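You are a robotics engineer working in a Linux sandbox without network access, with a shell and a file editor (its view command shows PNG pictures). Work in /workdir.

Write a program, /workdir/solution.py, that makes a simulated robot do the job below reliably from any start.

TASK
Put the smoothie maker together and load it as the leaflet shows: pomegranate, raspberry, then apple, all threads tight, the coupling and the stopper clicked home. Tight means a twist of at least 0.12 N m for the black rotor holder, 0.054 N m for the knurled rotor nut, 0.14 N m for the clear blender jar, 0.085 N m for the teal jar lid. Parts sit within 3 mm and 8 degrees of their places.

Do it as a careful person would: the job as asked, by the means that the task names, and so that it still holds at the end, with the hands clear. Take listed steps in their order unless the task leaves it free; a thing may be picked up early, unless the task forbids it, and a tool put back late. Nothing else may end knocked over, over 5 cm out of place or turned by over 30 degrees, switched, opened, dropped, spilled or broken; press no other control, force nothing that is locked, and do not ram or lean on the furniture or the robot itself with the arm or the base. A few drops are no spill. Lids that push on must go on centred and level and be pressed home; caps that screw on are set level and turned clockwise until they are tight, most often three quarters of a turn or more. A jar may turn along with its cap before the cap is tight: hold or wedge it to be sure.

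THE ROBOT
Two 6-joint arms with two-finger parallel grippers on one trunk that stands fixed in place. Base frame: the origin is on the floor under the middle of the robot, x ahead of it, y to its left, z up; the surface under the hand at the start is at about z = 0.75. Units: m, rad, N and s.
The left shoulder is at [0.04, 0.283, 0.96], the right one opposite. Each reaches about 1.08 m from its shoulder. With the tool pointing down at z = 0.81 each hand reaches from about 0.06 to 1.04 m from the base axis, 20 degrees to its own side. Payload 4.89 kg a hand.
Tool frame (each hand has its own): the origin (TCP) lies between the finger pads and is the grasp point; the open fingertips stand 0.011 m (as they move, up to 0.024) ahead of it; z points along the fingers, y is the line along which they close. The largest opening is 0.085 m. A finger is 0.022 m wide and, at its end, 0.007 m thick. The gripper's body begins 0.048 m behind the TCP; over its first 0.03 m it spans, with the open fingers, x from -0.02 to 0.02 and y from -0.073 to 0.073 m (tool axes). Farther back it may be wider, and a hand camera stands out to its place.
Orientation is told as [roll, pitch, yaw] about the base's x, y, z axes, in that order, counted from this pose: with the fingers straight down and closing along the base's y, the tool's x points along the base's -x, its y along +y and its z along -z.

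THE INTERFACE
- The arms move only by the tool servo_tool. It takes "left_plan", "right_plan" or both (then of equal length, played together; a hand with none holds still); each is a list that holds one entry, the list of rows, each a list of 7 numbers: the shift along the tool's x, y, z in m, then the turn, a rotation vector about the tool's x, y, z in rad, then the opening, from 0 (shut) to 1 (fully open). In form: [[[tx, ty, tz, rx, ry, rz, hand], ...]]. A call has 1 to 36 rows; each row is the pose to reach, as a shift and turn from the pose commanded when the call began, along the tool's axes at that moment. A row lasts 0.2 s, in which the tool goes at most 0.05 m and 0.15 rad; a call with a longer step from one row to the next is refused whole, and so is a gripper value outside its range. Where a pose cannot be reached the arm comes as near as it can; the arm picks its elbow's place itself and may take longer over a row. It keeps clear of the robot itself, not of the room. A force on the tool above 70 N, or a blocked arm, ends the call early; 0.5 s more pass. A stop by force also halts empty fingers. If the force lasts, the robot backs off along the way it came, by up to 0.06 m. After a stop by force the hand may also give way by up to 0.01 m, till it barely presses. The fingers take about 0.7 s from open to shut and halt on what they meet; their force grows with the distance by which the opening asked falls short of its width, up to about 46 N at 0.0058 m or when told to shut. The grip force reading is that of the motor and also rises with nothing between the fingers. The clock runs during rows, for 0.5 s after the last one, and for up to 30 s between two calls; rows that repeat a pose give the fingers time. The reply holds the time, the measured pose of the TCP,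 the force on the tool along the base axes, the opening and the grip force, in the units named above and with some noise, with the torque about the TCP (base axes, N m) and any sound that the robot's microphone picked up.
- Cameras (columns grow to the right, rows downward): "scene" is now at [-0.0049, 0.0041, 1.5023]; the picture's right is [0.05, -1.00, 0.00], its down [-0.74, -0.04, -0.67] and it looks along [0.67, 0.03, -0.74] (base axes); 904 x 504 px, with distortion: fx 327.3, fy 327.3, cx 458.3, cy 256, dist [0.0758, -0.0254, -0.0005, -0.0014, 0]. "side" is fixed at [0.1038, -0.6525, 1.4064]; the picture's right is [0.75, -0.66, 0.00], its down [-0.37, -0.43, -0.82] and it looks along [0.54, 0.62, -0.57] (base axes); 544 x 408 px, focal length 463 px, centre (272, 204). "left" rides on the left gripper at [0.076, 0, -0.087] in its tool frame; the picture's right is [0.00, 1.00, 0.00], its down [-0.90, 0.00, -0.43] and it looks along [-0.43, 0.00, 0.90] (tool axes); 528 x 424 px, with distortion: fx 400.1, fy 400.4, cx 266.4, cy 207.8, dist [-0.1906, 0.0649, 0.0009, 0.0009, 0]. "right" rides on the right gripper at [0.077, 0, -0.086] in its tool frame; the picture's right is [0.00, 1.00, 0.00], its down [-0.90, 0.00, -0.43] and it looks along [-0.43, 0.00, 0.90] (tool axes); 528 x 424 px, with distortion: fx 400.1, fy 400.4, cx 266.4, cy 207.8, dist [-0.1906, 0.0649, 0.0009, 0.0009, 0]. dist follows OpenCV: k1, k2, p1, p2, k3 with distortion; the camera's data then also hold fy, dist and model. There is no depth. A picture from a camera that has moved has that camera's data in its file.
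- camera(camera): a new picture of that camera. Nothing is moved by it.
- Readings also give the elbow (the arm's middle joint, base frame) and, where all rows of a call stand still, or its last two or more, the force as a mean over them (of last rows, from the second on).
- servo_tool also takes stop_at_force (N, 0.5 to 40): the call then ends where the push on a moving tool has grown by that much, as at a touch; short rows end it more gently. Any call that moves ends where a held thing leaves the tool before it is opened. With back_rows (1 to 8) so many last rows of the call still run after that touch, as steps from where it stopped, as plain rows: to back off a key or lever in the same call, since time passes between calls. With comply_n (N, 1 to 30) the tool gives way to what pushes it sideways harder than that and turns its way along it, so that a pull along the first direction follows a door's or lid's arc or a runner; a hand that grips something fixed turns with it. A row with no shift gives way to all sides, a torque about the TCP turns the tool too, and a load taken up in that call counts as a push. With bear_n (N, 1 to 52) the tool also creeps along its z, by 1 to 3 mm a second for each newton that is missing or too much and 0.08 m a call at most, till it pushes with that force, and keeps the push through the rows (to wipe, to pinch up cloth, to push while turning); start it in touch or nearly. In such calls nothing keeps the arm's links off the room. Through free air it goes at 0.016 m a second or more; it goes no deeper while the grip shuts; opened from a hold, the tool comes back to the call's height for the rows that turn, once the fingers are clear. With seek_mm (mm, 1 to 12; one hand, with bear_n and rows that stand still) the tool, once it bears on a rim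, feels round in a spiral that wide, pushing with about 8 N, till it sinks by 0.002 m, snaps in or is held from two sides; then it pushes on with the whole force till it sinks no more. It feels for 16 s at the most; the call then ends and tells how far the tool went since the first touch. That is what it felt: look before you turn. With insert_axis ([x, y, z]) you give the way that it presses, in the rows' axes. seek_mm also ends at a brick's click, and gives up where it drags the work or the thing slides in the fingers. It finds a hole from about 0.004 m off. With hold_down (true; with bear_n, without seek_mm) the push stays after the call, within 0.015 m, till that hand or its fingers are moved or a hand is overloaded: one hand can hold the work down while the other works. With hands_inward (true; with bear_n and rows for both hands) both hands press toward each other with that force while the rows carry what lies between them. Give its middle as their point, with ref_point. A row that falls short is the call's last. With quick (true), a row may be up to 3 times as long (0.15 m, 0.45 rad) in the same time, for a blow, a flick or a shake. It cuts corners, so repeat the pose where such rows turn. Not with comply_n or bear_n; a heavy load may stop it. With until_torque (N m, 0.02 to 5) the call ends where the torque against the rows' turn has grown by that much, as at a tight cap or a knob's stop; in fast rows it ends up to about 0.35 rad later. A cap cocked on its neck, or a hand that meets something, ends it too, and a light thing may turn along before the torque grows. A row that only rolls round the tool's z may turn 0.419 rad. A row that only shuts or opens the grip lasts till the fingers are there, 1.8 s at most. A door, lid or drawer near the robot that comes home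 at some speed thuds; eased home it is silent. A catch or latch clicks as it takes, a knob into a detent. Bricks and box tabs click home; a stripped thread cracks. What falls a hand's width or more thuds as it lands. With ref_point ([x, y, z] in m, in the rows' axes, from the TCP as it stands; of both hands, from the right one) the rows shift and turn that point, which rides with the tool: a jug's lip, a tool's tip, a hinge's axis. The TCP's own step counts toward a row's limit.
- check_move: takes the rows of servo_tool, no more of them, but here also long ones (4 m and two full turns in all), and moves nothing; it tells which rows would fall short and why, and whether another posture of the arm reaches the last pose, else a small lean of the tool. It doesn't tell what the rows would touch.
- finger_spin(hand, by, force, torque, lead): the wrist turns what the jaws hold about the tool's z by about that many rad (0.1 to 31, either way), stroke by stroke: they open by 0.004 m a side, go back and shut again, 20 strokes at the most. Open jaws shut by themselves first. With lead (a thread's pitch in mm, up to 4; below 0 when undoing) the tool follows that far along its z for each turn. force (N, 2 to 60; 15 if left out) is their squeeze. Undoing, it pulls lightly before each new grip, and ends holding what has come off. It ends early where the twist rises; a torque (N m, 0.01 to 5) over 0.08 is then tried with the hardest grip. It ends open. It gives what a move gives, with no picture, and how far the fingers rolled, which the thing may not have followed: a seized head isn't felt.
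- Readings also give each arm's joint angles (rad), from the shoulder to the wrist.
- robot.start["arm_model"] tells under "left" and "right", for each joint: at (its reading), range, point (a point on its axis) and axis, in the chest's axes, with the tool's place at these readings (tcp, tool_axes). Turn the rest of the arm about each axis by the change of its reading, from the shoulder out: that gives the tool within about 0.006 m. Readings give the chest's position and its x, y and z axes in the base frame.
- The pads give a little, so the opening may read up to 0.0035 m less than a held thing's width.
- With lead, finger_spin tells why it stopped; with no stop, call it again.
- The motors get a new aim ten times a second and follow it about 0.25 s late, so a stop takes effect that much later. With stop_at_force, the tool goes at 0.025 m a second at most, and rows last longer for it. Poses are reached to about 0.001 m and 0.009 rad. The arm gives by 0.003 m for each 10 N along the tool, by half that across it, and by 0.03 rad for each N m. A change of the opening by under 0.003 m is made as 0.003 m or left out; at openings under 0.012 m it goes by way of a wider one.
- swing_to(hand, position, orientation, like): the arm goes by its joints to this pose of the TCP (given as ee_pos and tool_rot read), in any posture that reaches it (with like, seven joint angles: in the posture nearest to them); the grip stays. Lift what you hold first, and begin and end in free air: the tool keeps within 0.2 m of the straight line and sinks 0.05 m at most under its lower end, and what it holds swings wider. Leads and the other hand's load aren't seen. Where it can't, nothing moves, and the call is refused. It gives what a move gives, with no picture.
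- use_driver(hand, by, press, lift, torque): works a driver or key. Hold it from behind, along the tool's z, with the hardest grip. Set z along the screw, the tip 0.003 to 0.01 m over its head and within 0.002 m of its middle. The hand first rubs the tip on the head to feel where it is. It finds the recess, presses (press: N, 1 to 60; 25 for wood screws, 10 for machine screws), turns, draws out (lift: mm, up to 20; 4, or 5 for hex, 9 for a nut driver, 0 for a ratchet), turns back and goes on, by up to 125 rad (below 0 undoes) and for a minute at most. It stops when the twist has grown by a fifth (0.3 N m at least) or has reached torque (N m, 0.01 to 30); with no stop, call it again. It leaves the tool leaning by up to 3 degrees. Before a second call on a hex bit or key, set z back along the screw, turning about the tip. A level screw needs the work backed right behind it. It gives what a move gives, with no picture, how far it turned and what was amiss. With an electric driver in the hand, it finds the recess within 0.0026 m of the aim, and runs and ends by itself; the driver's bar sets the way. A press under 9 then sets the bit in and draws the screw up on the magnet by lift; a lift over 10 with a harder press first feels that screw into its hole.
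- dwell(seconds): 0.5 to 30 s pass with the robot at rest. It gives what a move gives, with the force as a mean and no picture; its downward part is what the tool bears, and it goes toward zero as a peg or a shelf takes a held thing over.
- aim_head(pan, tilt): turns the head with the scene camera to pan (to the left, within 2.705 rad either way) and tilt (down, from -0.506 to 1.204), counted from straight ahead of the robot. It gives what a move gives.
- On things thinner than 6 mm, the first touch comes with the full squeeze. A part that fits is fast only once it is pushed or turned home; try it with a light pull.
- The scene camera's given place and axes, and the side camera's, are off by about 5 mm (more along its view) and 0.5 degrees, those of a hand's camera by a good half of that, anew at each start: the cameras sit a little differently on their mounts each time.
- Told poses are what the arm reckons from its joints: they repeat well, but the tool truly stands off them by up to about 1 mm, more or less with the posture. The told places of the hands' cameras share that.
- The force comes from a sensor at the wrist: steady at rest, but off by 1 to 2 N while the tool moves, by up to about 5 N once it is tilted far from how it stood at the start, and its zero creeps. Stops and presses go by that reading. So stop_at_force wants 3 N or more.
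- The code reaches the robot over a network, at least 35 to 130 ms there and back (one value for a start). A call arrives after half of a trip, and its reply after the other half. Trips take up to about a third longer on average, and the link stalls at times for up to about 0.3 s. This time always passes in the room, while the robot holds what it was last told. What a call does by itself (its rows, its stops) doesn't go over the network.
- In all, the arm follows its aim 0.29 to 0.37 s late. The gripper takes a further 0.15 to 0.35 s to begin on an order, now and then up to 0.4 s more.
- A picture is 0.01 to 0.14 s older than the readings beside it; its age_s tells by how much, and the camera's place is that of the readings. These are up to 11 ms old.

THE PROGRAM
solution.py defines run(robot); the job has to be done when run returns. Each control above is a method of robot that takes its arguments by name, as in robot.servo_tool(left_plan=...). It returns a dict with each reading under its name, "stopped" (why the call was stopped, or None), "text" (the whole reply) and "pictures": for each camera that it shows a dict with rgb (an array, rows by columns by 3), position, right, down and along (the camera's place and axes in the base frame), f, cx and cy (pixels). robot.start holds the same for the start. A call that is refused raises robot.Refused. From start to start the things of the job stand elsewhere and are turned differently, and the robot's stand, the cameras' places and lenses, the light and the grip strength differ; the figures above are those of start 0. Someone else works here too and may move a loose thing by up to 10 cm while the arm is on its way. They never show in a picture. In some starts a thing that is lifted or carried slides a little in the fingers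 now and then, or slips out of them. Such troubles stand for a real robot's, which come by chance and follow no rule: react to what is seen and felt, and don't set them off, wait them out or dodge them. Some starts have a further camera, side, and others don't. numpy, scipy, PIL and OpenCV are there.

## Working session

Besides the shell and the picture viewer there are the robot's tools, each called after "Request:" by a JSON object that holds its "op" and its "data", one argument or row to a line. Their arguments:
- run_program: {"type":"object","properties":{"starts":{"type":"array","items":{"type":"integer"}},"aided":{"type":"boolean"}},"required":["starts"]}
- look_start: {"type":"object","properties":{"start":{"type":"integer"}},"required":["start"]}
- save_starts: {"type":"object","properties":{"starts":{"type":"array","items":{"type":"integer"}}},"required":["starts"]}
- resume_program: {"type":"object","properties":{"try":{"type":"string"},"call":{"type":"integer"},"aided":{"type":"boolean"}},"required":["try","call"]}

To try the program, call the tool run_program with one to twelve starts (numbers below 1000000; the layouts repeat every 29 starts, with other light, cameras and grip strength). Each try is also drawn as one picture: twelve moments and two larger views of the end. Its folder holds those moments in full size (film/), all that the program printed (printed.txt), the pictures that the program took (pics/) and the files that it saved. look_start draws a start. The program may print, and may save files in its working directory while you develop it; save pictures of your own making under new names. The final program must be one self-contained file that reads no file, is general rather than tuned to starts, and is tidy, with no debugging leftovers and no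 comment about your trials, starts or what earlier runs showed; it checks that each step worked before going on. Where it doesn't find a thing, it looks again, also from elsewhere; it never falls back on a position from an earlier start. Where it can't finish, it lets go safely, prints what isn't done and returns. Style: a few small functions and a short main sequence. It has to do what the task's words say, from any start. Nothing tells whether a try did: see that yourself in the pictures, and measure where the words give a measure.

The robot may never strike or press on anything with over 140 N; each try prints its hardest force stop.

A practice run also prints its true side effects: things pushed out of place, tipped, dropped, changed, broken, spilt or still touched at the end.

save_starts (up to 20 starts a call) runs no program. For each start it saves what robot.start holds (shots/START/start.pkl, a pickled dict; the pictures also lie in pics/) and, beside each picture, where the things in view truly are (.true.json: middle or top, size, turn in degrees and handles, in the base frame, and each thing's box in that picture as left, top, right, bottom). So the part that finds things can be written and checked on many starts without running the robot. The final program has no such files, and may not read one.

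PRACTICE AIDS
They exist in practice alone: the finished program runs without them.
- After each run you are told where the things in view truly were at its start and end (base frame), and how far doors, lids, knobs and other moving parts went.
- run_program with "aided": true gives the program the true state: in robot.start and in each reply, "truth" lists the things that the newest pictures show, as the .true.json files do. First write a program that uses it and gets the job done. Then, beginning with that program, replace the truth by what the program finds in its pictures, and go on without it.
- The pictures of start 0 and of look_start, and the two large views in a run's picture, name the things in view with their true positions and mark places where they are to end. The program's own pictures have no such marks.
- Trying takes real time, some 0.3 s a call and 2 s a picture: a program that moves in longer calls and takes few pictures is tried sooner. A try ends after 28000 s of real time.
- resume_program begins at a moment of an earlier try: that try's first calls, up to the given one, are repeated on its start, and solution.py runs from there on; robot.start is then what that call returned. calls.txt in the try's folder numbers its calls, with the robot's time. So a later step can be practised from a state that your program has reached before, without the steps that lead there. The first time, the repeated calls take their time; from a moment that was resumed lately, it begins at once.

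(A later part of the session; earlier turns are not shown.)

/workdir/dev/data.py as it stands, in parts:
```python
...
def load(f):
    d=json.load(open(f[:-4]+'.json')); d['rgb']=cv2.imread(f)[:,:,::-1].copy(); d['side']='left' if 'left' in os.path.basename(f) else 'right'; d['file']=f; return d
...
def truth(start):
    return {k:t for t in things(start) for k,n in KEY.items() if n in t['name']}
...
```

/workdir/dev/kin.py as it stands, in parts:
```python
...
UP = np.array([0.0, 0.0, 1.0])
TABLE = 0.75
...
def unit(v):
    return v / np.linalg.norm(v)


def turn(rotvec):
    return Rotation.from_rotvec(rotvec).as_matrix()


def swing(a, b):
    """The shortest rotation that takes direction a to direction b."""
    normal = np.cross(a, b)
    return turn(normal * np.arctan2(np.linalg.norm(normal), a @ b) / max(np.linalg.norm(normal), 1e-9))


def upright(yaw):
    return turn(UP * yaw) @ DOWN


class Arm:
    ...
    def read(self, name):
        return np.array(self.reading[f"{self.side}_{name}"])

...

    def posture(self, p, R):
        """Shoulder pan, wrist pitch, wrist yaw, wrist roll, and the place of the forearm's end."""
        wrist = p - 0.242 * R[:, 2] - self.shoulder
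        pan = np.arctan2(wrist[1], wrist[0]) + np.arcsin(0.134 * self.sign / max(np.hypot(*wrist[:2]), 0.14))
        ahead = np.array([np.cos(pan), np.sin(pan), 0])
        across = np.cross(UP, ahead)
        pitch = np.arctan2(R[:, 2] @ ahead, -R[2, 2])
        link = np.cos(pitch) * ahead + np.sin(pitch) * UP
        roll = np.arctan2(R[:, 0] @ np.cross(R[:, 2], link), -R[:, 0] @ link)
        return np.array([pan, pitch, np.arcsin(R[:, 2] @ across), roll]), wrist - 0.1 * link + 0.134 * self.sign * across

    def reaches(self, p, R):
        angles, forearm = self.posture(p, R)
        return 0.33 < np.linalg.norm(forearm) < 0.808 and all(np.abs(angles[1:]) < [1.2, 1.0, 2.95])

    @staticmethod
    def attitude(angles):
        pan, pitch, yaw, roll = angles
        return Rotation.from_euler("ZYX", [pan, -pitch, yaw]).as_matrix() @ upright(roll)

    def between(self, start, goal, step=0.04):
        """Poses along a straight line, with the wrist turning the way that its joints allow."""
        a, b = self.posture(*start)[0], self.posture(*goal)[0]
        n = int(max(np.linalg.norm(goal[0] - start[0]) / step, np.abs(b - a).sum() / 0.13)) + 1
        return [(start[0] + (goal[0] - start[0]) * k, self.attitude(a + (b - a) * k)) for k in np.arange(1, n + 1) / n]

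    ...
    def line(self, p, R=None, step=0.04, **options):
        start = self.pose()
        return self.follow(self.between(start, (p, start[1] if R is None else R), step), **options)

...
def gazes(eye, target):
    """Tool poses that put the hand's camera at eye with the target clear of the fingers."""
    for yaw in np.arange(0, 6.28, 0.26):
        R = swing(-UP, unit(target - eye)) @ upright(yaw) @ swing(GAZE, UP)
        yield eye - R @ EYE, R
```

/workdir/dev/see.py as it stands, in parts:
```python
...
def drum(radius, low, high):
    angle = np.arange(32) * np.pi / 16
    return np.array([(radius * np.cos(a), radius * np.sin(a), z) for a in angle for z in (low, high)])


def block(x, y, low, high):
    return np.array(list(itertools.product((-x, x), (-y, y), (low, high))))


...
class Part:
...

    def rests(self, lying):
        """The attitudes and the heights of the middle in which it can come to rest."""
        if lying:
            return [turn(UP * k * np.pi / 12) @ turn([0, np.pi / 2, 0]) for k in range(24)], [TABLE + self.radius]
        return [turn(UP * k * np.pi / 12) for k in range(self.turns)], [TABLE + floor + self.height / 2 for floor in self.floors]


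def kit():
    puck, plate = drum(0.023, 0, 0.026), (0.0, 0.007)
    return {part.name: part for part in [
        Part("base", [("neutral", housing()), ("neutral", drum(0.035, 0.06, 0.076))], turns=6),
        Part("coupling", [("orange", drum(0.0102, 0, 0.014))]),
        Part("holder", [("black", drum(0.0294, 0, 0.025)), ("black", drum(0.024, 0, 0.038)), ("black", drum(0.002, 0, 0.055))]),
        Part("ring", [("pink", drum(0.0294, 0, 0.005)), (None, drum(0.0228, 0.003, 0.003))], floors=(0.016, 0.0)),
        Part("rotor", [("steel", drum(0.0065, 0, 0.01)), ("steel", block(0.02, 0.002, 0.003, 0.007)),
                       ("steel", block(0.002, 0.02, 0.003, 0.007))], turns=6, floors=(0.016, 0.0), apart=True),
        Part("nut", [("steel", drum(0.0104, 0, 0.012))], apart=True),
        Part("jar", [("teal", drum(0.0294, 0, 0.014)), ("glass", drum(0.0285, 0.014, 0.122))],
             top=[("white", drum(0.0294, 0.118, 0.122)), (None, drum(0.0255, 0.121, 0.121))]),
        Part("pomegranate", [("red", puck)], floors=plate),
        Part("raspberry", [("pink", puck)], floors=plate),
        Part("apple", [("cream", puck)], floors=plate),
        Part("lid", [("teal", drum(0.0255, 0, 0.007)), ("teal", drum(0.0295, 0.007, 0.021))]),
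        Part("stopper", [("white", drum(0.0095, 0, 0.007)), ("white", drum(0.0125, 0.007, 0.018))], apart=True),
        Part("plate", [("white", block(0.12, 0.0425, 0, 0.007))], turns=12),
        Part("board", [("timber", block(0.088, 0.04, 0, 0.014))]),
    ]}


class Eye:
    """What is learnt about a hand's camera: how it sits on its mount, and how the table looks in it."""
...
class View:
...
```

Request:
{"op": "run_program", "data": {
  "starts": [29,30,31,32,33,34,35,36,37,38,39,40]
}}

```text
start 29: the program ran to its end; ended at 70 s after 39 calls; force stops 0; side effects: none; picture: runs/027_start29/film.png
truly, at the start (base frame, m): white motor base middle [0.796, -0.031, 0.788], turned -14.0 degrees; pink sealing ring middle [0.774, 0.115, 0.768], turned -65.0 degrees; steel rotor middle [0.856, 0.154, 0.771], turned -65.0 degrees; frozen pomegranate puck middle [0.573, -0.286, 0.763], turned -83.0 degrees; frozen raspberry puck middle [0.577, -0.194, 0.763], turned 115.0 degrees; frozen apple puck middle [0.758, -0.325, 0.763], turned -37.0 degrees; orange drive coupling middle [0.603, 0.046, 0.757], turned 169.0 degrees; black rotor holder middle [0.567, -0.056, 0.777], turned -66.0 degrees; knurled rotor nut middle [0.7, -0.033, 0.756], turned 110.0 degrees; clear blender jar middle [0.545, 0.149, 0.779], turned -173.0 degrees; teal jar lid middle [0.661, 0.112, 0.76], turned 171.0 degrees; white stopper middle [0.65, 0.036, 0.759], turned -17.0 degrees; red bottle cap middle [0.63, -0.395, 0.758], turned -90.0 degrees; pink bottle cap middle [0.695, -0.395, 0.758], turned -90.0 degrees; pomegranate shot bottle middle [0.77, -0.395, 0.79], turned -90.0 degrees; pink bottle cap middle [0.63, -0.465, 0.758], turned -90.0 degrees
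truly, at the end (base frame, m): white motor base middle [0.796, -0.031, 0.788], turned -14.0 degrees; pink sealing ring middle [0.774, 0.115, 0.768], turned -65.0 degrees; steel rotor middle [0.856, 0.154, 0.771], turned -65.0 degrees; frozen pomegranate puck middle [0.573, -0.286, 0.763], turned -83.0 degrees; frozen raspberry puck middle [0.577, -0.194, 0.763], turned 115.0 degrees; frozen apple puck middle [0.758, -0.325, 0.763], turned -37.0 degrees; orange drive coupling middle [0.603, 0.046, 0.757], turned 169.0 degrees; black rotor holder middle [0.567, -0.056, 0.777], turned -66.0 degrees; knurled rotor nut middle [0.7, -0.033, 0.756], turned 110.0 degrees; clear blender jar middle [0.545, 0.149, 0.779], turned -173.0 degrees; teal jar lid middle [0.661, 0.112, 0.76], turned 171.0 degrees; white stopper middle [0.65, 0.036, 0.759], turned -17.0 degrees

start 30: the program ran to its end; ended at 69 s after 39 calls; force stops 0; side effects: none; picture: runs/027_start30/film.png
truly, at the start (base frame, m): white motor base middle [0.821, -0.027, 0.788], turned 82.0 degrees; pink sealing ring middle [0.797, 0.192, 0.768], turned -91.0 degrees; steel rotor middle [0.888, 0.191, 0.771], turned -91.0 degrees; frozen pomegranate puck middle [0.706, -0.284, 0.763], turned 20.0 degrees; frozen raspberry puck middle [0.705, 0.049, 0.763], turned -45.0 degrees; frozen apple puck middle [0.82, -0.136, 0.77], turned 101.0 degrees; orange drive coupling middle [0.96, 0.212, 0.757], turned 146.0 degrees; black rotor holder middle [0.812, 0.081, 0.777], turned -87.0 degrees; knurled rotor nut middle [0.712, -0.086, 0.756], turned -50.0 degrees; clear blender jar middle [0.611, 0.026, 0.779], turned 151.0 degrees; teal jar lid middle [0.702, 0.143, 0.76],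 turned -101.0 degrees; white stopper middle [0.573, 0.169, 0.759], turned 163.0 degrees; red bottle cap middle [0.68, -0.345, 0.758], turned -90.0 degrees; pink bottle cap middle [0.745, -0.345, 0.758], turned -90.0 degrees; pink bottle cap middle [0.68, -0.415, 0.758], turned -90.0 degrees; long white plate middle [0.805, -0.168, 0.753], turned -90.0 degrees
truly, at the end (base frame, m): white motor base middle [0.821, -0.027, 0.788], turned 82.0 degrees; pink sealing ring middle [0.797, 0.192, 0.768], turned -91.0 degrees; steel rotor middle [0.888, 0.191, 0.771], turned -91.0 degrees; frozen pomegranate puck middle [0.706, -0.284, 0.763], turned 20.0 degrees; frozen raspberry puck middle [0.705, 0.049, 0.763], turned -45.0 degrees; frozen apple puck middle [0.82, -0.136, 0.77], turned 101.0 degrees; orange drive coupling middle [0.96, 0.212, 0.757], turned 146.0 degrees; black rotor holder middle [0.812, 0.081, 0.777], turned -87.0 degrees; knurled rotor nut middle [0.712, -0.086, 0.756], turned -50.0 degrees; clear blender jar middle [0.611, 0.026, 0.779], turned 151.0 degrees; teal jar lid middle [0.702, 0.143, 0.76], turned -101.0 degrees; white stopper middle [0.573, 0.169, 0.759], turned 163.0 degrees

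start 31: the program ran to its end; ended at 67 s after 39 calls; force stops 0; side effects: none; picture: runs/027_start31/film.png
truly, at the start (base frame, m): white motor base middle [0.831, -0.039, 0.788], turned -3.0 degrees; pink sealing ring middle [0.807, 0.236, 0.768], turned -101.0 degrees; steel rotor middle [0.897, 0.218, 0.771], turned -101.0 degrees; frozen pomegranate puck middle [0.6, -0.2, 0.763], turned -94.0 degrees; frozen raspberry puck middle [0.874, -0.26, 0.77], turned 104.0 degrees; frozen apple puck middle [0.885, 0.119, 0.763], turned 126.0 degrees; orange drive coupling middle [0.584, 0.007, 0.757], turned -179.0 degrees; black rotor holder middle [0.586, 0.232, 0.777], turned 103.0 degrees; knurled rotor nut middle [0.709, -0.046, 0.756], turned -34.0 degrees; clear blender jar middle [0.692, 0.095, 0.779], turned 150.0 degrees; teal jar lid middle [0.573, 0.11, 0.76], turned -99.0 degrees; white stopper middle [0.666, -0.061, 0.759], turned 89.0 degrees; small drying board middle [0.849, 0.227, 0.76], turned -101.0 degrees; red bottle cap middle [0.68, -0.345, 0.758], turned -90.0 degrees; pink bottle cap middle [0.68, -0.415, 0.758], turned -90.0 degrees; pink bottle cap middle [0.745, -0.345, 0.758], turned -90.0 degrees
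truly, at the end (base frame, m): white motor base middle [0.831, -0.039, 0.788], turned -3.0 degrees; pink sealing ring middle [0.807, 0.236, 0.768], turned -101.0 degrees; steel rotor middle [0.897, 0.218, 0.771], turned -101.0 degrees; frozen pomegranate puck middle [0.6, -0.2, 0.763], turned -94.0 degrees; frozen raspberry puck middle [0.874, -0.26, 0.77], turned 104.0 degrees; frozen apple puck middle [0.885, 0.119, 0.763], turned 126.0 degrees; orange drive coupling middle [0.584, 0.007, 0.757], turned -179.0 degrees; black rotor holder middle [0.586, 0.232, 0.777], turned 103.0 degrees; knurled rotor nut middle [0.709, -0.046, 0.756], turned -34.0 degrees; clear blender jar middle [0.692, 0.095, 0.779], turned 150.0 degrees; teal jar lid middle [0.573, 0.11, 0.76], turned -99.0 degrees; white stopper middle [0.666, -0.061, 0.759], turned 89.0 degrees

start 32: the program ran to its end; ended at 71 s after 39 calls; force stops 0; side effects: none; picture: runs/027_start32/film.png
truly, at the start (base frame, m): white motor base middle [0.767, -0.001, 0.788], turned -91.0 degrees; pink sealing ring middle [0.815, 0.223, 0.768], turned -99.0 degrees; steel rotor middle [0.905, 0.21, 0.771], turned -99.0 degrees; frozen pomegranate puck middle [0.903, -0.233, 0.763], turned 11.0 degrees; frozen raspberry puck middle [0.599, -0.038, 0.763], turned -103.0 degrees; frozen apple puck middle [0.754, -0.153, 0.77], turned -109.0 degrees; orange drive coupling middle [0.735, 0.198, 0.757], turned -37.0 degrees; black rotor holder middle [0.527, 0.159, 0.777], turned -57.0 degrees; knurled rotor nut middle [0.857, 0.135, 0.756], turned 39.0 degrees; clear blender jar middle [0.907, 0.035, 0.779], turned -94.0 degrees; teal jar lid middle [0.643, 0.104, 0.76], turned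 -128.0 degrees; white stopper middle [0.767, 0.12, 0.759], turned 159.0 degrees; red bottle cap middle [0.68, -0.295, 0.758], turned -90.0 degrees; pink bottle cap middle [0.68, -0.365, 0.758], turned -90.0 degrees; pink bottle cap middle [0.745, -0.295, 0.758], turned -90.0 degrees; yellow bottle cap middle [0.68, -0.435, 0.758], turned -90.0 degrees
truly, at the end (base frame, m): white motor base middle [0.767, -0.001, 0.788], turned -91.0 degrees; pink sealing ring middle [0.815, 0.223, 0.768], turned -99.0 degrees; steel rotor middle [0.905, 0.21, 0.771], turned -99.0 degrees; frozen pomegranate puck middle [0.903, -0.233, 0.763], turned 11.0 degrees; frozen raspberry puck middle [0.599, -0.038, 0.763], turned -103.0 degrees; frozen apple puck middle [0.754, -0.153, 0.77], turned -109.0 degrees; orange drive coupling middle [0.735, 0.198, 0.757], turned -37.0 degrees; black rotor holder middle [0.527, 0.159, 0.777], turned -57.0 degrees; knurled rotor nut middle [0.857, 0.135, 0.756], turned 39.0 degrees; clear blender jar middle [0.907, 0.035, 0.779], turned -94.0 degrees; teal jar lid middle [0.643, 0.104, 0.76], turned -128.0 degrees; white stopper middle [0.767, 0.12, 0.759], turned 159.0 degrees

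start 33: the program ran to its end; ended at 72 s after 39 calls; force stops 0; side effects: none; picture: runs/027_start33/film.png
truly, at the start (base frame, m): white motor base middle [0.841, 0.053, 0.788], turned -91.0 degrees; pink sealing ring middle [0.821, 0.327, 0.768], turned -106.0 degrees; steel rotor middle [0.909, 0.302, 0.771], turned -106.0 degrees; frozen pomegranate puck middle [0.831, -0.158, 0.763], turned -149.0 degrees; frozen raspberry puck middle [0.928, -0.157, 0.763], turned 10.0 degrees; frozen apple puck middle [0.626, 0.035, 0.763], turned 106.0 degrees; orange drive coupling middle [0.738, 0.036, 0.757], turned 87.0 degrees; black rotor holder middle [0.92, 0.178, 0.777], turned -96.0 degrees; knurled rotor nut middle [0.678, 0.113, 0.756], turned 8.0 degrees; clear blender jar middle [0.965, 0.054, 0.779], turned -110.0 degrees; teal jar lid middle [0.671, 0.213, 0.76], turned -75.0 degrees; white stopper middle [0.839, 0.151, 0.759], turned -133.0 degrees; red bottle cap middle [0.73, -0.245, 0.758], turned -90.0 degrees; pink bottle cap middle [0.73, -0.315, 0.758], turned -90.0 degrees; yellow bottle cap middle [0.73, -0.385, 0.758], turned -90.0 degrees; small drying board middle [0.862, 0.315, 0.76], turned -106.0 degrees
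truly, at the end (base frame, m): white motor base middle [0.841, 0.053, 0.788], turned -91.0 degrees; pink sealing ring middle [0.821, 0.327, 0.768], turned -106.0 degrees; steel rotor middle [0.909, 0.302, 0.771], turned -106.0 degrees; frozen pomegranate puck middle [0.831, -0.158, 0.763], turned -149.0 degrees; frozen raspberry puck middle [0.928, -0.157, 0.763], turned 10.0 degrees; frozen apple puck middle [0.626, 0.035, 0.763], turned 106.0 degrees; orange drive coupling middle [0.738, 0.036, 0.757], turned 87.0 degrees; black rotor holder middle [0.92, 0.178, 0.777], turned -96.0 degrees; knurled rotor nut middle [0.678, 0.113, 0.756], turned 8.0 degrees; clear blender jar middle [0.965, 0.054, 0.779], turned -110.0 degrees; teal jar lid middle [0.671, 0.213, 0.76], turned -75.0 degrees; white stopper middle [0.839, 0.151, 0.759], turned -133.0 degrees

start 34: the program ran to its end; ended at 70 s after 39 calls; force stops 0; side effects: none; picture: runs/027_start34/film.png
truly, at the start (base frame, m): white motor base middle [0.837, -0.058, 0.788], turned 81.0 degrees; pink sealing ring middle [0.852, 0.2, 0.768], turned -74.0 degrees; steel rotor middle [0.939, 0.224, 0.771], turned -74.0 degrees; frozen pomegranate puck middle [0.866, -0.273, 0.77], turned 154.0 degrees; frozen raspberry puck middle [0.903, -0.189, 0.769], turned 172.0 degrees; frozen apple puck middle [0.635, -0.095, 0.763], turned 41.0 degrees; orange drive coupling middle [0.724, -0.036, 0.757], turned -128.0 degrees; black rotor holder middle [0.617, 0.061, 0.777], turned -25.0 degrees; knurled rotor nut middle [0.931, -0.092, 0.756], turned -127.0 degrees; clear blender jar middle [0.905, 0.073, 0.779], turned 144.0 degrees; teal jar lid middle [0.629, 0.178, 0.76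], turned -105.0 degrees; white stopper middle [0.73, 0.082, 0.759], turned -140.0 degrees; red bottle cap middle [0.73, -0.345, 0.758], turned -90.0 degrees; pink bottle cap middle [0.73, -0.415, 0.758], turned -90.0 degrees; pink bottle cap middle [0.795, -0.345, 0.758], turned -90.0 degrees; yellow bottle cap middle [0.73, -0.485, 0.758], turned -90.0 degrees
truly, at the end (base frame, m): white motor base middle [0.837, -0.058, 0.788], turned 81.0 degrees; pink sealing ring middle [0.852, 0.2, 0.768], turned -74.0 degrees; steel rotor middle [0.939, 0.224, 0.771], turned -74.0 degrees; frozen pomegranate puck middle [0.866, -0.273, 0.77], turned 154.0 degrees; frozen raspberry puck middle [0.903, -0.189, 0.769], turned 172.0 degrees; frozen apple puck middle [0.635, -0.095, 0.763], turned 41.0 degrees; orange drive coupling middle [0.724, -0.036, 0.757], turned -128.0 degrees; black rotor holder middle [0.617, 0.061, 0.777], turned -25.0 degrees; knurled rotor nut middle [0.931, -0.092, 0.756], turned -127.0 degrees; clear blender jar middle [0.905, 0.073, 0.779], turned 144.0 degrees; teal jar lid middle [0.629, 0.178, 0.76], turned -105.0 degrees; white stopper middle [0.73, 0.082, 0.759], turned -140.0 degrees

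start 35: the program ran to its end; ended at 74 s after 39 calls; force stops 0; side effects: none; picture: runs/027_start35/film.png
truly, at the start (base frame, m): white motor base middle [0.776, 0.021, 0.788], turned -91.0 degrees; pink sealing ring middle [0.797, 0.256, 0.768], turned -91.0 degrees; steel rotor middle [0.888, 0.255, 0.771], turned -91.0 degrees; frozen pomegranate puck middle [0.639, -0.045, 0.763], turned -29.0 degrees; frozen raspberry puck middle [0.896, -0.188, 0.768], turned -77.0 degrees; frozen apple puck middle [0.874, -0.107, 0.77], turned 168.0 degrees; orange drive coupling middle [0.989, 0.274, 0.757], turned -61.0 degrees; black rotor holder middle [0.879, 0.157, 0.777], turned 0.0 degrees; knurled rotor nut middle [0.608, -0.158, 0.756], turned 59.0 degrees; clear blender jar middle [0.584, 0.261, 0.779], turned 37.0 degrees; teal jar lid middle [0.6, 0.042, 0.76], turned 107.0 degrees; white stopper middle [0.898, -0.03, 0.759], turned 91.0 degrees; red bottle cap middle [0.68, -0.295, 0.758], turned -90.0 degrees; small drying board middle [0.84, 0.255, 0.76], turned -91.0 degrees; pink bottle cap middle [0.745, -0.295, 0.758], turned -90.0 degrees; pink bottle cap middle [0.68, -0.365, 0.758], turned -90.0 degrees
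truly, at the end (base frame, m): white motor base middle [0.776, 0.021, 0.788], turned -91.0 degrees; pink sealing ring middle [0.797, 0.256, 0.768], turned -91.0 degrees; steel rotor middle [0.888, 0.255, 0.771], turned -91.0 degrees; frozen pomegranate puck middle [0.639, -0.045, 0.763], turned -29.0 degrees; frozen raspberry puck middle [0.896, -0.188, 0.768], turned -77.0 degrees; frozen apple puck middle [0.874, -0.107, 0.77], turned 168.0 degrees; orange drive coupling middle [0.989, 0.274, 0.757], turned -61.0 degrees; black rotor holder middle [0.879, 0.157, 0.777], turned 0.0 degrees; knurled rotor nut middle [0.608, -0.158, 0.756], turned 59.0 degrees; clear blender jar middle [0.584, 0.261, 0.779], turned 37.0 degrees; teal jar lid middle [0.6, 0.042, 0.76], turned 107.0 degrees; white stopper middle [0.898, -0.03, 0.759], turned 91.0 degrees

start 36: the program ran to its end; ended at 71 s after 39 calls; force stops 0; side effects: none; picture: runs/027_start36/film.png
truly, at the start (base frame, m): white motor base middle [0.706, 0.107, 0.788], turned 164.0 degrees; pink sealing ring middle [0.93, 0.229, 0.768], turned -100.0 degrees; steel rotor middle [1.02, 0.214, 0.771], turned -100.0 degrees; frozen pomegranate puck middle [0.934, -0.265, 0.763], turned -99.0 degrees; frozen raspberry puck middle [0.962, -0.051, 0.763], turned -126.0 degrees; frozen apple puck middle [0.777, -0.053, 0.763], turned 75.0 degrees; orange drive coupling middle [0.742, 0.013, 0.757], turned -179.0 degrees; black rotor holder middle [0.927, 0.08, 0.777], turned -103.0 degrees; knurled rotor nut middle [0.677, -0.134, 0.756], turned -158.0 degrees; clear blender jar middle [0.817, 0.279, 0.779], turned 156.0 degrees; teal jar lid middle [0.673, -0.039, 0.76],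 turned -14.0 degrees; white stopper middle [0.863, -0.103, 0.759], turned 69.0 degrees; red bottle cap middle [0.78, -0.345, 0.758], turned -90.0 degrees; pink bottle cap middle [0.78, -0.415, 0.758], turned -90.0 degrees
truly, at the end (base frame, m): white motor base middle [0.706, 0.107, 0.788], turned 164.0 degrees; pink sealing ring middle [0.93, 0.229, 0.768], turned -100.0 degrees; steel rotor middle [1.02, 0.214, 0.771], turned -100.0 degrees; frozen pomegranate puck middle [0.934, -0.265, 0.763], turned -99.0 degrees; frozen raspberry puck middle [0.962, -0.051, 0.763], turned -126.0 degrees; frozen apple puck middle [0.777, -0.053, 0.763], turned 75.0 degrees; orange drive coupling middle [0.742, 0.013, 0.757], turned -179.0 degrees; black rotor holder middle [0.927, 0.08, 0.777], turned -103.0 degrees; knurled rotor nut middle [0.677, -0.134, 0.756], turned -158.0 degrees; clear blender jar middle [0.817, 0.279, 0.779], turned 156.0 degrees; teal jar lid middle [0.673, -0.039, 0.76], turned -14.0 degrees; white stopper middle [0.863, -0.103, 0.759], turned 69.0 degrees

start 37: the program ran to its end; ended at 68 s after 39 calls; force stops 0; side effects: none; picture: runs/027_start37/film.png
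truly, at the start (base frame, m): white motor base middle [0.6, -0.167, 0.788], turned -88.0 degrees; pink sealing ring middle [0.892, 0.089, 0.768], turned -92.0 degrees; steel rotor middle [0.983, 0.085, 0.771], turned -92.0 degrees; frozen pomegranate puck middle [0.94, -0.316, 0.77], turned -137.0 degrees; frozen raspberry puck middle [0.839, -0.378, 0.767], turned 146.0 degrees; frozen apple puck middle [0.658, 0.075, 0.763], turned 155.0 degrees; orange drive coupling middle [0.99, 0.179, 0.757], turned -177.0 degrees; black rotor holder middle [0.758, -0.1, 0.777], turned -88.0 degrees; knurled rotor nut middle [0.859, -0.076, 0.756], turned 14.0 degrees; clear blender jar middle [0.922, -0.156, 0.779], turned 87.0 degrees; teal jar lid middle [0.757, 0.094, 0.76], turned 26.0 degrees; white stopper middle [0.824, -0.16, 0.759], turned 133.0 degrees; red bottle cap middle [0.73, -0.445, 0.758], turned -90.0 degrees; pink bottle cap middle [0.73, -0.515, 0.758], turned -90.0 degrees; small drying board middle [0.935, 0.087, 0.76], turned -92.0 degrees; pink bottle cap middle [0.795, -0.445, 0.758], turned -90.0 degrees
truly, at the end (base frame, m): white motor base middle [0.6, -0.167, 0.788], turned -88.0 degrees; pink sealing ring middle [0.892, 0.089, 0.768], turned -92.0 degrees; steel rotor middle [0.983, 0.085, 0.771], turned -92.0 degrees; frozen pomegranate puck middle [0.94, -0.316, 0.77], turned -137.0 degrees; frozen raspberry puck middle [0.839, -0.378, 0.767], turned 146.0 degrees; frozen apple puck middle [0.658, 0.075, 0.763], turned 155.0 degrees; orange drive coupling middle [0.99, 0.179, 0.757], turned -177.0 degrees; black rotor holder middle [0.758, -0.1, 0.777], turned -88.0 degrees; knurled rotor nut middle [0.859, -0.076, 0.756], turned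 14.0 degrees; clear blender jar middle [0.922, -0.156, 0.779], turned 87.0 degrees; teal jar lid middle [0.757, 0.094, 0.76], turned 26.0 degrees; white stopper middle [0.824, -0.16, 0.759], turned 133.0 degrees

start 38: the program ran to its end; ended at 72 s after 39 calls; force stops 0; side effects: none; picture: runs/027_start38/film.png
truly, at the start (base frame, m): white motor base middle [0.713, -0.025, 0.788], turned -92.0 degrees; pink sealing ring middle [0.737, 0.239, 0.768], turned -82.0 degrees; steel rotor middle [0.827, 0.252, 0.771], turned -82.0 degrees; frozen pomegranate puck middle [0.724, -0.244, 0.77], turned 23.0 degrees; frozen raspberry puck middle [0.8, -0.233, 0.77], turned -71.0 degrees; frozen apple puck middle [0.842, -0.023, 0.763], turned 9.0 degrees; orange drive coupling middle [0.496, 0.152, 0.757], turned 45.0 degrees; black rotor holder middle [0.739, 0.104, 0.777], turned -94.0 degrees; knurled rotor nut middle [0.622, 0.02, 0.756], turned 1.0 degrees; clear blender jar middle [0.973, 0.149, 0.779], turned 28.0 degrees; teal jar lid middle [0.512, -0.111, 0.76], turned -123.0 degrees; white stopper middle [0.605, 0.087, 0.759], turned -121.0 degrees; red bottle cap middle [0.63, -0.345, 0.758], turned -90.0 degrees; long white plate middle [0.712, -0.218, 0.753], turned -80.0 degrees; pink bottle cap middle [0.695, -0.345, 0.758], turned -90.0 degrees; pink bottle cap middle [0.63, -0.415, 0.758], turned -90.0 degrees
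truly, at the end (base frame, m): white motor base middle [0.713, -0.025, 0.788], turned -92.0 degrees; pink sealing ring middle [0.737, 0.239, 0.768], turned -82.0 degrees; steel rotor middle [0.827, 0.252, 0.771], turned -82.0 degrees; frozen pomegranate puck middle [0.724, -0.244, 0.77], turned 23.0 degrees; frozen raspberry puck middle [0.8, -0.233, 0.77], turned -71.0 degrees; frozen apple puck middle [0.842, -0.023, 0.763], turned 9.0 degrees; orange drive coupling middle [0.496, 0.152, 0.757], turned 45.0 degrees; black rotor holder middle [0.739, 0.104, 0.777], turned -94.0 degrees; knurled rotor nut middle [0.622, 0.02, 0.756], turned 1.0 degrees; clear blender jar middle [0.973, 0.149, 0.779], turned 28.0 degrees; teal jar lid middle [0.512, -0.111, 0.76], turned -123.0 degrees; white stopper middle [0.605, 0.087, 0.759], turned -121.0 degrees

start 39: the program ran to its end; ended at 67 s after 39 calls; force stops 0; side effects: none; picture: runs/027_start39/film.png
truly, at the start (base frame, m): white motor base middle [0.69, -0.096, 0.788], turned 85.0 degrees; pink sealing ring middle [0.725, 0.152, 0.768], turned -80.0 degrees; steel rotor middle [0.815, 0.169, 0.771], turned -80.0 degrees; frozen pomegranate puck middle [0.863, -0.117, 0.763], turned 121.0 degrees; frozen raspberry puck middle [0.551, -0.027, 0.763], turned -135.0 degrees; frozen apple puck middle [0.51, -0.166, 0.763], turned 28.0 degrees; orange drive coupling middle [0.594, 0.192, 0.757], turned 88.0 degrees; black rotor holder middle [0.826, 0.002, 0.777], turned 14.0 degrees; knurled rotor nut middle [0.575, 0.141, 0.756], turned 90.0 degrees; clear blender jar middle [0.94, 0.134, 0.779], turned -62.0 degrees; teal jar lid middle [0.68, 0.017, 0.76], turned -83.0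 degrees; white stopper middle [0.584, -0.257, 0.759], turned -13.0 degrees; small drying board middle [0.767, 0.16, 0.76], turned -80.0 degrees; pomegranate shot bottle middle [0.77, -0.395, 0.79], turned -90.0 degrees; red bottle cap middle [0.63, -0.395, 0.758], turned -90.0 degrees; pink bottle cap middle [0.695, -0.395, 0.758], turned -90.0 degrees
truly, at the end (base frame, m): white motor base middle [0.69, -0.096, 0.788], turned 85.0 degrees; pink sealing ring middle [0.725, 0.152, 0.768], turned -80.0 degrees; steel rotor middle [0.815, 0.169, 0.771], turned -80.0 degrees; frozen pomegranate puck middle [0.863, -0.117, 0.763], turned 121.0 degrees; frozen raspberry puck middle [0.551, -0.027, 0.763], turned -135.0 degrees; frozen apple puck middle [0.51, -0.166, 0.763], turned 28.0 degrees; orange drive coupling middle [0.594, 0.192, 0.757], turned 88.0 degrees; black rotor holder middle [0.826, 0.002, 0.777], turned 14.0 degrees; knurled rotor nut middle [0.575, 0.141, 0.756], turned 90.0 degrees; clear blender jar middle [0.94, 0.134, 0.779], turned -62.0 degrees; teal jar lid middle [0.68, 0.017, 0.76], turned -83.0 degrees; white stopper middle [0.584, -0.257, 0.759], turned -13.0 degrees

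start 40: the program ran to its end; ended at 71 s after 39 calls; force stops 0; side effects: none; picture: runs/027_start40/film.png
truly, at the start (base frame, m): white motor base middle [0.719, -0.125, 0.788], turned -91.0 degrees; pink sealing ring middle [0.779, 0.095, 0.768], turned -91.0 degrees; steel rotor middle [0.87, 0.094, 0.771], turned -91.0 degrees; frozen pomegranate puck middle [0.696, -0.223, 0.768], turned -70.0 degrees; frozen raspberry puck middle [0.661, 0.007, 0.763], turned 94.0 degrees; frozen apple puck middle [0.806, -0.372, 0.763], turned -139.0 degrees; orange drive coupling middle [0.955, 0.145, 0.757], turned -61.0 degrees; black rotor holder middle [0.598, 0.16, 0.777], turned 168.0 degrees; knurled rotor nut middle [0.739, -0.001, 0.756], turned -102.0 degrees; clear blender jar middle [0.858, -0.096, 0.779], turned -113.0 degrees; teal jar lid middle [0.575, -0.001, 0.76], turned 151.0 degrees; white stopper middle [0.548, -0.182, 0.759], turned -142.0 degrees; red bottle cap middle [0.63, -0.445, 0.758], turned -90.0 degrees; pink bottle cap middle [0.695, -0.445, 0.758], turned -90.0 degrees; long white plate middle [0.766, -0.272, 0.753], turned -88.0 degrees; pink bottle cap middle [0.63, -0.515, 0.758], turned -90.0 degrees
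truly, at the end (base frame, m): white motor base middle [0.719, -0.125, 0.788], turned -91.0 degrees; pink sealing ring middle [0.779, 0.095, 0.768], turned -91.0 degrees; steel rotor middle [0.87, 0.094, 0.771], turned -91.0 degrees; frozen pomegranate puck middle [0.696, -0.223, 0.768], turned -70.0 degrees; frozen raspberry puck middle [0.661, 0.007, 0.763], turned 94.0 degrees; frozen apple puck middle [0.806, -0.372, 0.763], turned -139.0 degrees; orange drive coupling middle [0.955, 0.145, 0.757], turned -61.0 degrees; black rotor holder middle [0.598, 0.16, 0.777], turned 168.0 degrees; knurled rotor nut middle [0.739, -0.001, 0.756], turned -102.0 degrees; clear blender jar middle [0.858, -0.096, 0.779], turned -113.0 degrees; teal jar lid middle [0.575, -0.001, 0.76], turned 151.0 degrees; white stopper middle [0.548, -0.182, 0.759], turned -142.0 degrees
```

```bash
cd /workdir; grep -n -i "jar" runs/01[6-9]_start0/solution.py runs/020_start0/solution.py | grep -v "^.*def " | head -20; echo; sed -n '/^def run/,$p' runs/020_start0/solution.py; sed -n '/^def run/,$p' runs/018_start0/solution.py
```

```text
def run(robot):
    robot=Log(robot); b=B(robot); h='left'; R=down()
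    b.note(robot.dwell(seconds=0.5)); b.g[h]=0; b.g['right']=1
    b.grip(h,0.04/0.085); p,Rc=b.pose(h); b.move(h,p+[0,0,0.08],Rc); print(ik(h,*b.pose(h)),b.last['left_joint angles'])
    bx=np.array([0.7955,-0.032])
    jmove(b,h,[0.5,0.15,0.97],R,g=1); b.cam(h); c=b.at('blender'); yaw=np.radians([t['yaw'] for k,t in b.truth.items() if 'blender' in k][0])
    a=np.array([np.cos(yaw),np.sin(yaw),0]); Rg=down(yaw+np.pi,-np.radians(40))
    pg=c+0.02*a
    jmove(b,h,pg-0.08*Rg[:,2],Rg); b.go(h,pg,Rg); b.grip(h,0); brief(b,h,'grip','blender'); b.snap(h,'l0')
    b.move(h,pg+[0,0,0.12],Rg); brief(b,h,'lift','blender')
    J=np.c_[np.cross(np.cross(UP,a),a),np.cross(UP,a),a]; rel=J.T@Rg; relp=J.T@(pg-c)
    best=None
    for y in np.radians(np.arange(0,360,10)):
        J2=Rot.from_euler('z',y).as_matrix(); Rp=J2@rel; q=ik(h,[*bx,0.95],Rp)
        cost=abs(q[4])+0.1*abs(q[5])+(q[3]<0)*5+(abs(q[5])>2.9)*5
        if best is None or cost<best[0]: best=(cost,J2,Rp)
    _,J2,Rp=best
    at=lambda z: np.array([*bx,z+0.061])+J2@relp
    jmove(b,h,[0.62,0.1,1.05],Rp); b.move(h,at(0.9),Rp); b.go(h,at(0.885),Rp); brief(b,h,'over','blender'); b.snap(h,'l1')
    pr,Rr=b.aim('right',[*bx,0.87],0.3,1.0,15); jmove(b,'right',pr+[0,0,0.1],Rr);jmove(b,'right',pr,Rr); b.snap('right','s0')
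    d=np.r_[bx,0]-b.at('blender')*[1,1,0]; print(d)
    b.go(h,at(0.87)+d,Rp)
    b.move(h,at(0.84)+d,Rp,step=0.002,stop_at_force=4); brief(b,h,'touch','blender'); b.snap('right','s1')
    b.grip(h,1); brief(b,h,'open','blender'); b.snap('right','s2')
    p,_=b.pose(h); b.move(h,p-0.08*Rp[:,2],Rp); jmove(b,h,[*bx,1.03],down(2.3)); brief(b,h,'top','blender'); b.snap(h,'l2')
    b.go(h,[*bx,0.965],down(2.3),g=0.07/0.085); b.grip(h,0); brief(b,h,'grip','blender')
    for k in range(6):
        b.servo(h,[[0,0,0,0,0,0.15*i,0] for i in range(1,6)],bear_n=5,until_torque=0.08); brief(b,h,'turn','blender')
        if b.last['stopped']: break
    b.snap('right','s3')
def run(robot):
    robot=Log(robot); b=B(robot); h='left'; R=down()
    b.note(robot.dwell(seconds=0.5)); b.g[h]=0; b.g['right']=1
    b.move('right',[0.55,-0.35,1.05],R)
    for k in range(4):
        b.servo(h,[[0,0,0,0,0,0.15*i,0] for i in range(1,5)],bear_n=3); brief(b,h,'turn','knurled')
    for k in range(2):
        b.note(robot.finger_spin(hand=h,by=25,force=20,torque=0.07,lead=2)); brief(b,h,'spin','knurled'); 
    b.grip(h,0); 
    for k in range(10):
        b.servo(h,[[0,0,0,0,0,0.12,0]]*4); brief(b,h,'step','knurled')
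```

```bash
cd /workdir; python3 - <<'E'
import sys; sys.path.insert(0,'dev')
from data import *
for s in range(29):
    T=truth(s)
    def r(n):
        if n not in T: return 0
        c=T[n]['centre']; return min(np.hypot(c[0]-.06,c[1]-y) for y in(.42,-.42))
    print(s,'base %.3f'%r('base'),' '.join('%s %.2f'%(n,r(n)) for n in T if r(n)>0.9 and n not in('plate','board')))
E
```

```text
0 base 0.832 
1 base 0.856 coupling 0.92
2 base 0.860 
3 base 0.822 jar 0.93
4 base 0.863 raspberry 0.91 jar 0.98
5 base 0.857 rotor 0.90 nut 0.93 jar 0.91
6 base 0.820 coupling 0.94 stopper 0.92
7 base 0.718 rotor 0.98 raspberry 0.97 holder 0.93
8 base 0.596 rotor 0.98 coupling 0.96 jar 0.90
9 base 0.763 jar 0.95
10 base 0.708 jar 0.93
11 base 0.722 coupling 0.94
12 base 0.812 apple 0.93 jar 1.00
13 base 0.764 coupling 0.90
14 base 0.752 nut 1.05 jar 0.92
15 base 0.822 rotor 0.94 nut 0.91 jar 0.92
16 base 0.806 raspberry 0.90 lid 0.91
17 base 0.832 
18 base 0.812 
19 base 0.790 nut 0.91 jar 0.97
20 base 0.599 
21 base 0.722 rotor 0.91 holder 1.04 nut 0.90 jar 0.91 stopper 0.91
22 base 0.650 holder 0.92
23 base 0.856 raspberry 0.96 coupling 0.91 jar 1.02
24 base 0.864 coupling 0.93 holder 0.92
25 base 0.690 jar 0.92
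26 base 0.756 rotor 0.93
27 base 0.735 rotor 0.96 jar 0.95
28 base 0.879 
```

```bash
cd /workdir; python3 - <<'E'
s=open('dev/kin.py').read()
old=s[s.index('    def posture(self, p, R):'):s.index('    @staticmethod')]
new='''    def posture(self, p, R):
        """Shoulder pan, wrist pitch, wrist yaw and wrist roll; and the corners of the arm from the flange to the forearm."""
        wrist = p - 0.242 * R[:, 2]
        x, y, _ = wrist - self.shoulder
        pan = np.arctan2(y, x) + np.arcsin(0.134 * self.sign / max(np.hypot(x, y), 0.14))
        ahead, across = np.array([[np.cos(pan), np.sin(pan), 0], [-np.sin(pan), np.cos(pan), 0]])
        pitch = np.arctan2(R[:, 2] @ ahead, -R[2, 2])
        link = np.cos(pitch) * ahead + np.sin(pitch) * UP
        angles = np.array([pan, pitch, np.arcsin(R[:, 2] @ across), np.arctan2(R[:, 1] @ link, -R[:, 0] @ link)])
        return angles, np.array([p - 0.17 * R[:, 2], wrist, wrist - 0.1 * link, wrist - 0.1 * link + 0.134 * self.sign * across])

    def roll(self, p, R):
        return self.posture(p, R)[0][3]

    def reaches(self, p, R):
        angles, corners = self.posture(p, R)
        return 0.33 < np.linalg.norm(corners[3] - self.shoulder) < 0.808 and all(np.abs(angles[1:]) < [1.2, 1.0, 2.95])

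    def links(self, p, R):
        corners = self.posture(p, R)[1]
        return np.vstack([np.linspace(corners[:3], corners[1:], 3).reshape(-1, 3), np.linspace(corners[3], self.shoulder, 9)[1:4]])

'''
s=s.replace(old,new)
open('dev/kin.py','w').write(s)
import sys; sys.path.insert(0,'dev')
from kin import *
class R: start={}
a=Arm(R,'left')
for k in range(5):
    Rr=turn(np.random.randn(3)*.3)@upright(np.random.rand()*6); p=np.array([.7,.1,.9]); print(np.abs(a.attitude(a.posture(p,Rr)[0])-Rr).max())
E
cat > dev/hand.py <<'E'
from bench import *
#---
class Trouble(Exception):
    """A step did not go as it should."""


def fingertips(opening):
    """How far the fingertips stand ahead of the TCP."""
    return np.interp(opening, [0.02, 0.03, 0.046, 0.059, 0.07, 0.085], [0.0241, 0.0236, 0.0217, 0.019, 0.0162, 0.0109])


def gripper(*openings):
    """Points on the outside of the gripper and its camera, in the tool's axes."""
    points = [*itertools.product(np.linspace(-0.055, 0.11, 12), (-0.02, 0.02), (-0.088, -0.125)),
              *itertools.product(np.linspace(0.06, 0.11, 4), (-0.02, 0.02), [-0.07]),
              *itertools.product((-0.02, 0.02), np.linspace(-0.04, 0.04, 6), [-0.048]), *drum(0.042, -0.078, -0.14)]
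    for opening, back in itertools.product(openings, np.arange(0, 0.076, 0.0075)):
        wide = np.interp(back, [0.035, 0.06], [0.011, 0.02])
        out = opening / 2 + np.interp(back, [0, 0.012, 0.032, 0.05, 0.075], [0.007, 0.012, 0.016, 0.035, 0.066 - 0.38 * opening])
        points += itertools.product(np.linspace(-wide, wide, 4), (-out, -opening / 2, opening / 2, out), [fingertips(opening) - back])
    return np.array(points)


class Hand(Arm):
    """An arm that knows its camera and its load, and finds its way through the room."""

    def __init__(self, robot, side):
        super().__init__(robot, side)
        self.eye, self.load, self.offset, self.axes = Eye(), None, np.zeros(3), np.eye(3)
        self.rest = np.array([0.32, 0.62 * self.sign, 1.12]), upright(0)

    def shape(self):
        if self.load is None:
            return gripper(self.opening)
        return np.vstack([gripper(self.read("gripper_width")), self.load.corners() @ self.axes.T + self.offset])

    def holding(self, middle, axes):
        """The tool's pose that gives the load this place."""
        R = axes @ self.axes.T
        return middle - R @ self.offset, R

    def snap(self):
        return View(self.robot.camera(camera=self.side)["pictures"][self.side], self.eye)

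    def go(self, p, R=None, **options):
        if self.line(p, R, **options):
            raise Trouble(f"the {self.side} hand was stopped: {self.reading['stopped']}")

    def raised(self, p, R, height):
        """The pose at another height, drawn toward the shoulder as far as the reach asks."""
        poses = [(np.append((p + (self.shoulder - p) * k)[:2], height), R) for k in np.arange(0, 0.3, 0.01)]
        return next((pose for pose in poses if self.reaches(*pose)), poses[0])

    def travel(self, room, p, R):
        """Goes up, over and down, as low as leaves room all the way."""
        start, shape = self.pose(), self.shape()
        wanted = np.clip(min(room.margin(self, [pose], shape) for pose in (start, (p, R))), 0, 3)
        hang = -min((shape @ attitude[2]).min() for attitude in (start[1], R))
        for height in np.arange(max(start[0][2], p[2], TABLE + 0.065 + hang), 1.26, 0.025):
            corners = [self.raised(*start, height), self.raised(p, R, height), (p, R)]
            poses = [pose for leg in zip([start] + corners, corners) for pose in self.between(*leg, 0.015)]
            if room.margin(self, poses[1:], shape) >= wanted:
                for corner in corners[int(height < start[0][2] + 0.002):]:
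                    self.go(*corner)
                return
        raise Trouble(f"the {self.side} hand finds no way")

    def look(self, room, target, distance, lean=UP):
        """A picture of the target from as nearly along lean as the arm can manage."""
        shape, roll = self.shape(), self.roll(*self.pose())
        for inward in np.arange(0, 2.0, 0.15):
            eye = target + distance * unit(lean + inward * unit((self.shoulder - target) * [1, 1, 0]))
            poses = [pose for pose in gazes(eye, target) if room.margin(self, [pose], shape) > 3]
            if poses:
                self.travel(room, *min(poses, key=lambda pose: abs(self.roll(*pose) - roll)))
                return self.snap()
        raise Trouble(f"the {self.side} hand finds no place to look from")

    def touch(self, p, force=4):
        """Goes slowly to p and tells whether something was felt on the way."""
        stopped = self.line(p, step=0.003, stop_at_force=force)
        if stopped and "as much as was asked" not in stopped:
            raise Trouble(f"the {self.side} hand was stopped: {stopped}")
        return bool(stopped)

    def shift(self, way):
        self.go(self.pose()[0] + way)
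E
cat > dev/plan.py <<'E'
from hand import *
#---
# How each part is held (width in the grip, fingertips over its foot), which part shows where it goes, how high its foot
# is over the table when home and when caught on a rim, and the twist that it is given; in the leaflet's order.
Fit = collections.namedtuple("Fit", "width tips mark home rim twist", defaults=[None] * 4)
FITS = {
    "base": Fit(0.07, 0.065),
    "coupling": Fit(0.0204, 0.005, "base", 0.066, 0.074),
    "holder": Fit(0.0588, 0.014, "coupling", 0.066, 0.076, 0.26),
    "ring": Fit(0.006, 0.0015, "holder", 0.0905, 0.104),
    "rotor": Fit(0.0264, 0.001, "ring", 0.104, 0.1217),
    "nut": Fit(0.0209, 0.003, "ring", 0.115, 0.1217, 0.14),
    "jar": Fit(0.0588, 0.097, "ring", 0.0955, 0.104, 0.28),
    "pomegranate": Fit(0.046, 0.014, "jar", 0.127, 0.2175),
    "raspberry": Fit(0.046, 0.014, "jar", 0.153, 0.2175),
    "apple": Fit(0.046, 0.014, "jar", 0.179, 0.2175),
    "lid": Fit(0.059, 0.0095, "jar", 0.211, 0.2175, 0.24),
    "stopper": Fit(0.025, 0.009, "lid", 0.225, 0.232),
}
ORDER = list(FITS)[1:]
SLACK, HOVER, REACH = 0.014, 0.05, 0.85
Plan = collections.namedtuple("Plan", "hand p R width margin put", defaults=[None])


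def racked(part):
    return part.name == "ring" and part.foot() > TABLE + 0.012


def grasps(part, tilts):
    """Tool poses that have the part between the pads, with the width that it has there."""
    width, tips = (2 * part.radius, 0.0003) if racked(part) else FITS[part.name][:2]
    aside = (part.radius - width / 2) * (part.name == "ring")
    heading = part.axes[:, 2 if part.lies() else 0]
    count = 2 if part.lies() else 4 if part.name == "rotor" else 24
    yaws = np.arctan2(heading[1], heading[0]) + np.pi / 4 * (count == 4) + np.arange(count) * 2 * np.pi / count
    for tilt, yaw in itertools.product(tilts, yaws):
        R = upright(yaw) @ turn([0, tilt, 0])
        ahead = R[:, 2] * [1, 1, 0]
        if part.lies():
            tip = part.middle - ahead * max(part.height / 2 - 0.025, 0) / 0.7 + R[:, 2] * 0.011
        else:
            tip = np.append(part.middle[:2], part.foot() + tips) + ahead * 0.008 + R[:, 1] * aside
        tip[2] = max(tip[2], min(part.foot(), TABLE + 0.007) + 0.001 + 0.011 * abs(np.sin(tilt)))
        yield tip - R[:, 2] * fingertips(width), R, width


def way_in(p, R, lift=0.0):
    return [(p + UP * lift, R), (p + UP * 0.02, R), (p - R[:, 2] * HOVER / 2, R), (p - R[:, 2] * HOVER, R)]


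def options(part, hands, room, tilts):
    """The ways to take the part that keep off everything else, the roomiest and most upright first."""
    found, shape = [], None
    for (p, R, width), hand in itertools.product(grasps(part, tilts), hands):
        shape = gripper(width, width + SLACK) if shape is None else shape
        margin = room.margin(hand, way_in(p, R), shape) if hand.reaches(p, R) else 0
        if margin > 0:
            cost = -min(margin, 3 + 0.3 * (margin > 3)) - 4 * -R[2, 2] + 0.05 * abs(hand.roll(p, R) - 1.5) + np.linalg.norm(p - hand.shoulder)
            found.append((cost, Plan(hand, p, R, width, margin)))
    return [plan for _, plan in sorted(found, key=lambda option: option[0])]


def placing(part, plan, room, spots, stand):
    """Where and how the hand can put the part down: standing, or else lying with its top toward the robot."""
    R0 = plan.R
    righted = swing(part.axes[:, 2], UP) if stand else np.eye(3)
    shape = np.vstack([gripper(plan.width, plan.width + SLACK), (part.corners() @ part.axes.T + part.middle - plan.p) @ R0])
    for spot in spots:
        middle = np.append(spot[:2], TABLE + (part.height / 2 if stand else part.radius))
        turns = [turn(UP * yaw) @ righted for yaw in np.arange(24) * np.pi / 12]
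        poses = [(middle + Q @ (plan.p - part.middle), Q @ R0) for Q in turns
                 if stand or Q @ part.axes[:, 2] @ unit(plan.hand.shoulder - middle) > 0.8]
        for pose in sorted(poses, key=lambda pose: np.abs(plan.hand.posture(*pose)[0] - plan.hand.posture(plan.p, R0)[0]) @ [0, 1, 2, 0.3]):
            if room.margin(plan.hand, way_in(*pose, 0.008), shape) > 3:
                return pose
E
python3 - <<'E'
s=open('/workdir/dev/see.py').read()
s=s.replace('''    def rests(self, lying):''','''    def corners(self):
        return np.vstack([points for _, points in self.pieces])

    def lies(self):
        return self.axes[2, 2] < 0.7

    def foot(self):
        return self.middle[2] - (self.radius if self.lies() else self.height / 2)

    def rests(self, lying):''')
s=s.replace('block(0.088, 0.04, 0, 0.014)','block(0.088, 0.04, 0, 0.007)')
open('/workdir/dev/see.py','w').write(s)
E
```

```text
1.9465317469445258
1.8760462559483726
1.6797107657251718
0.8190339153570829
1.8503018374584927
```

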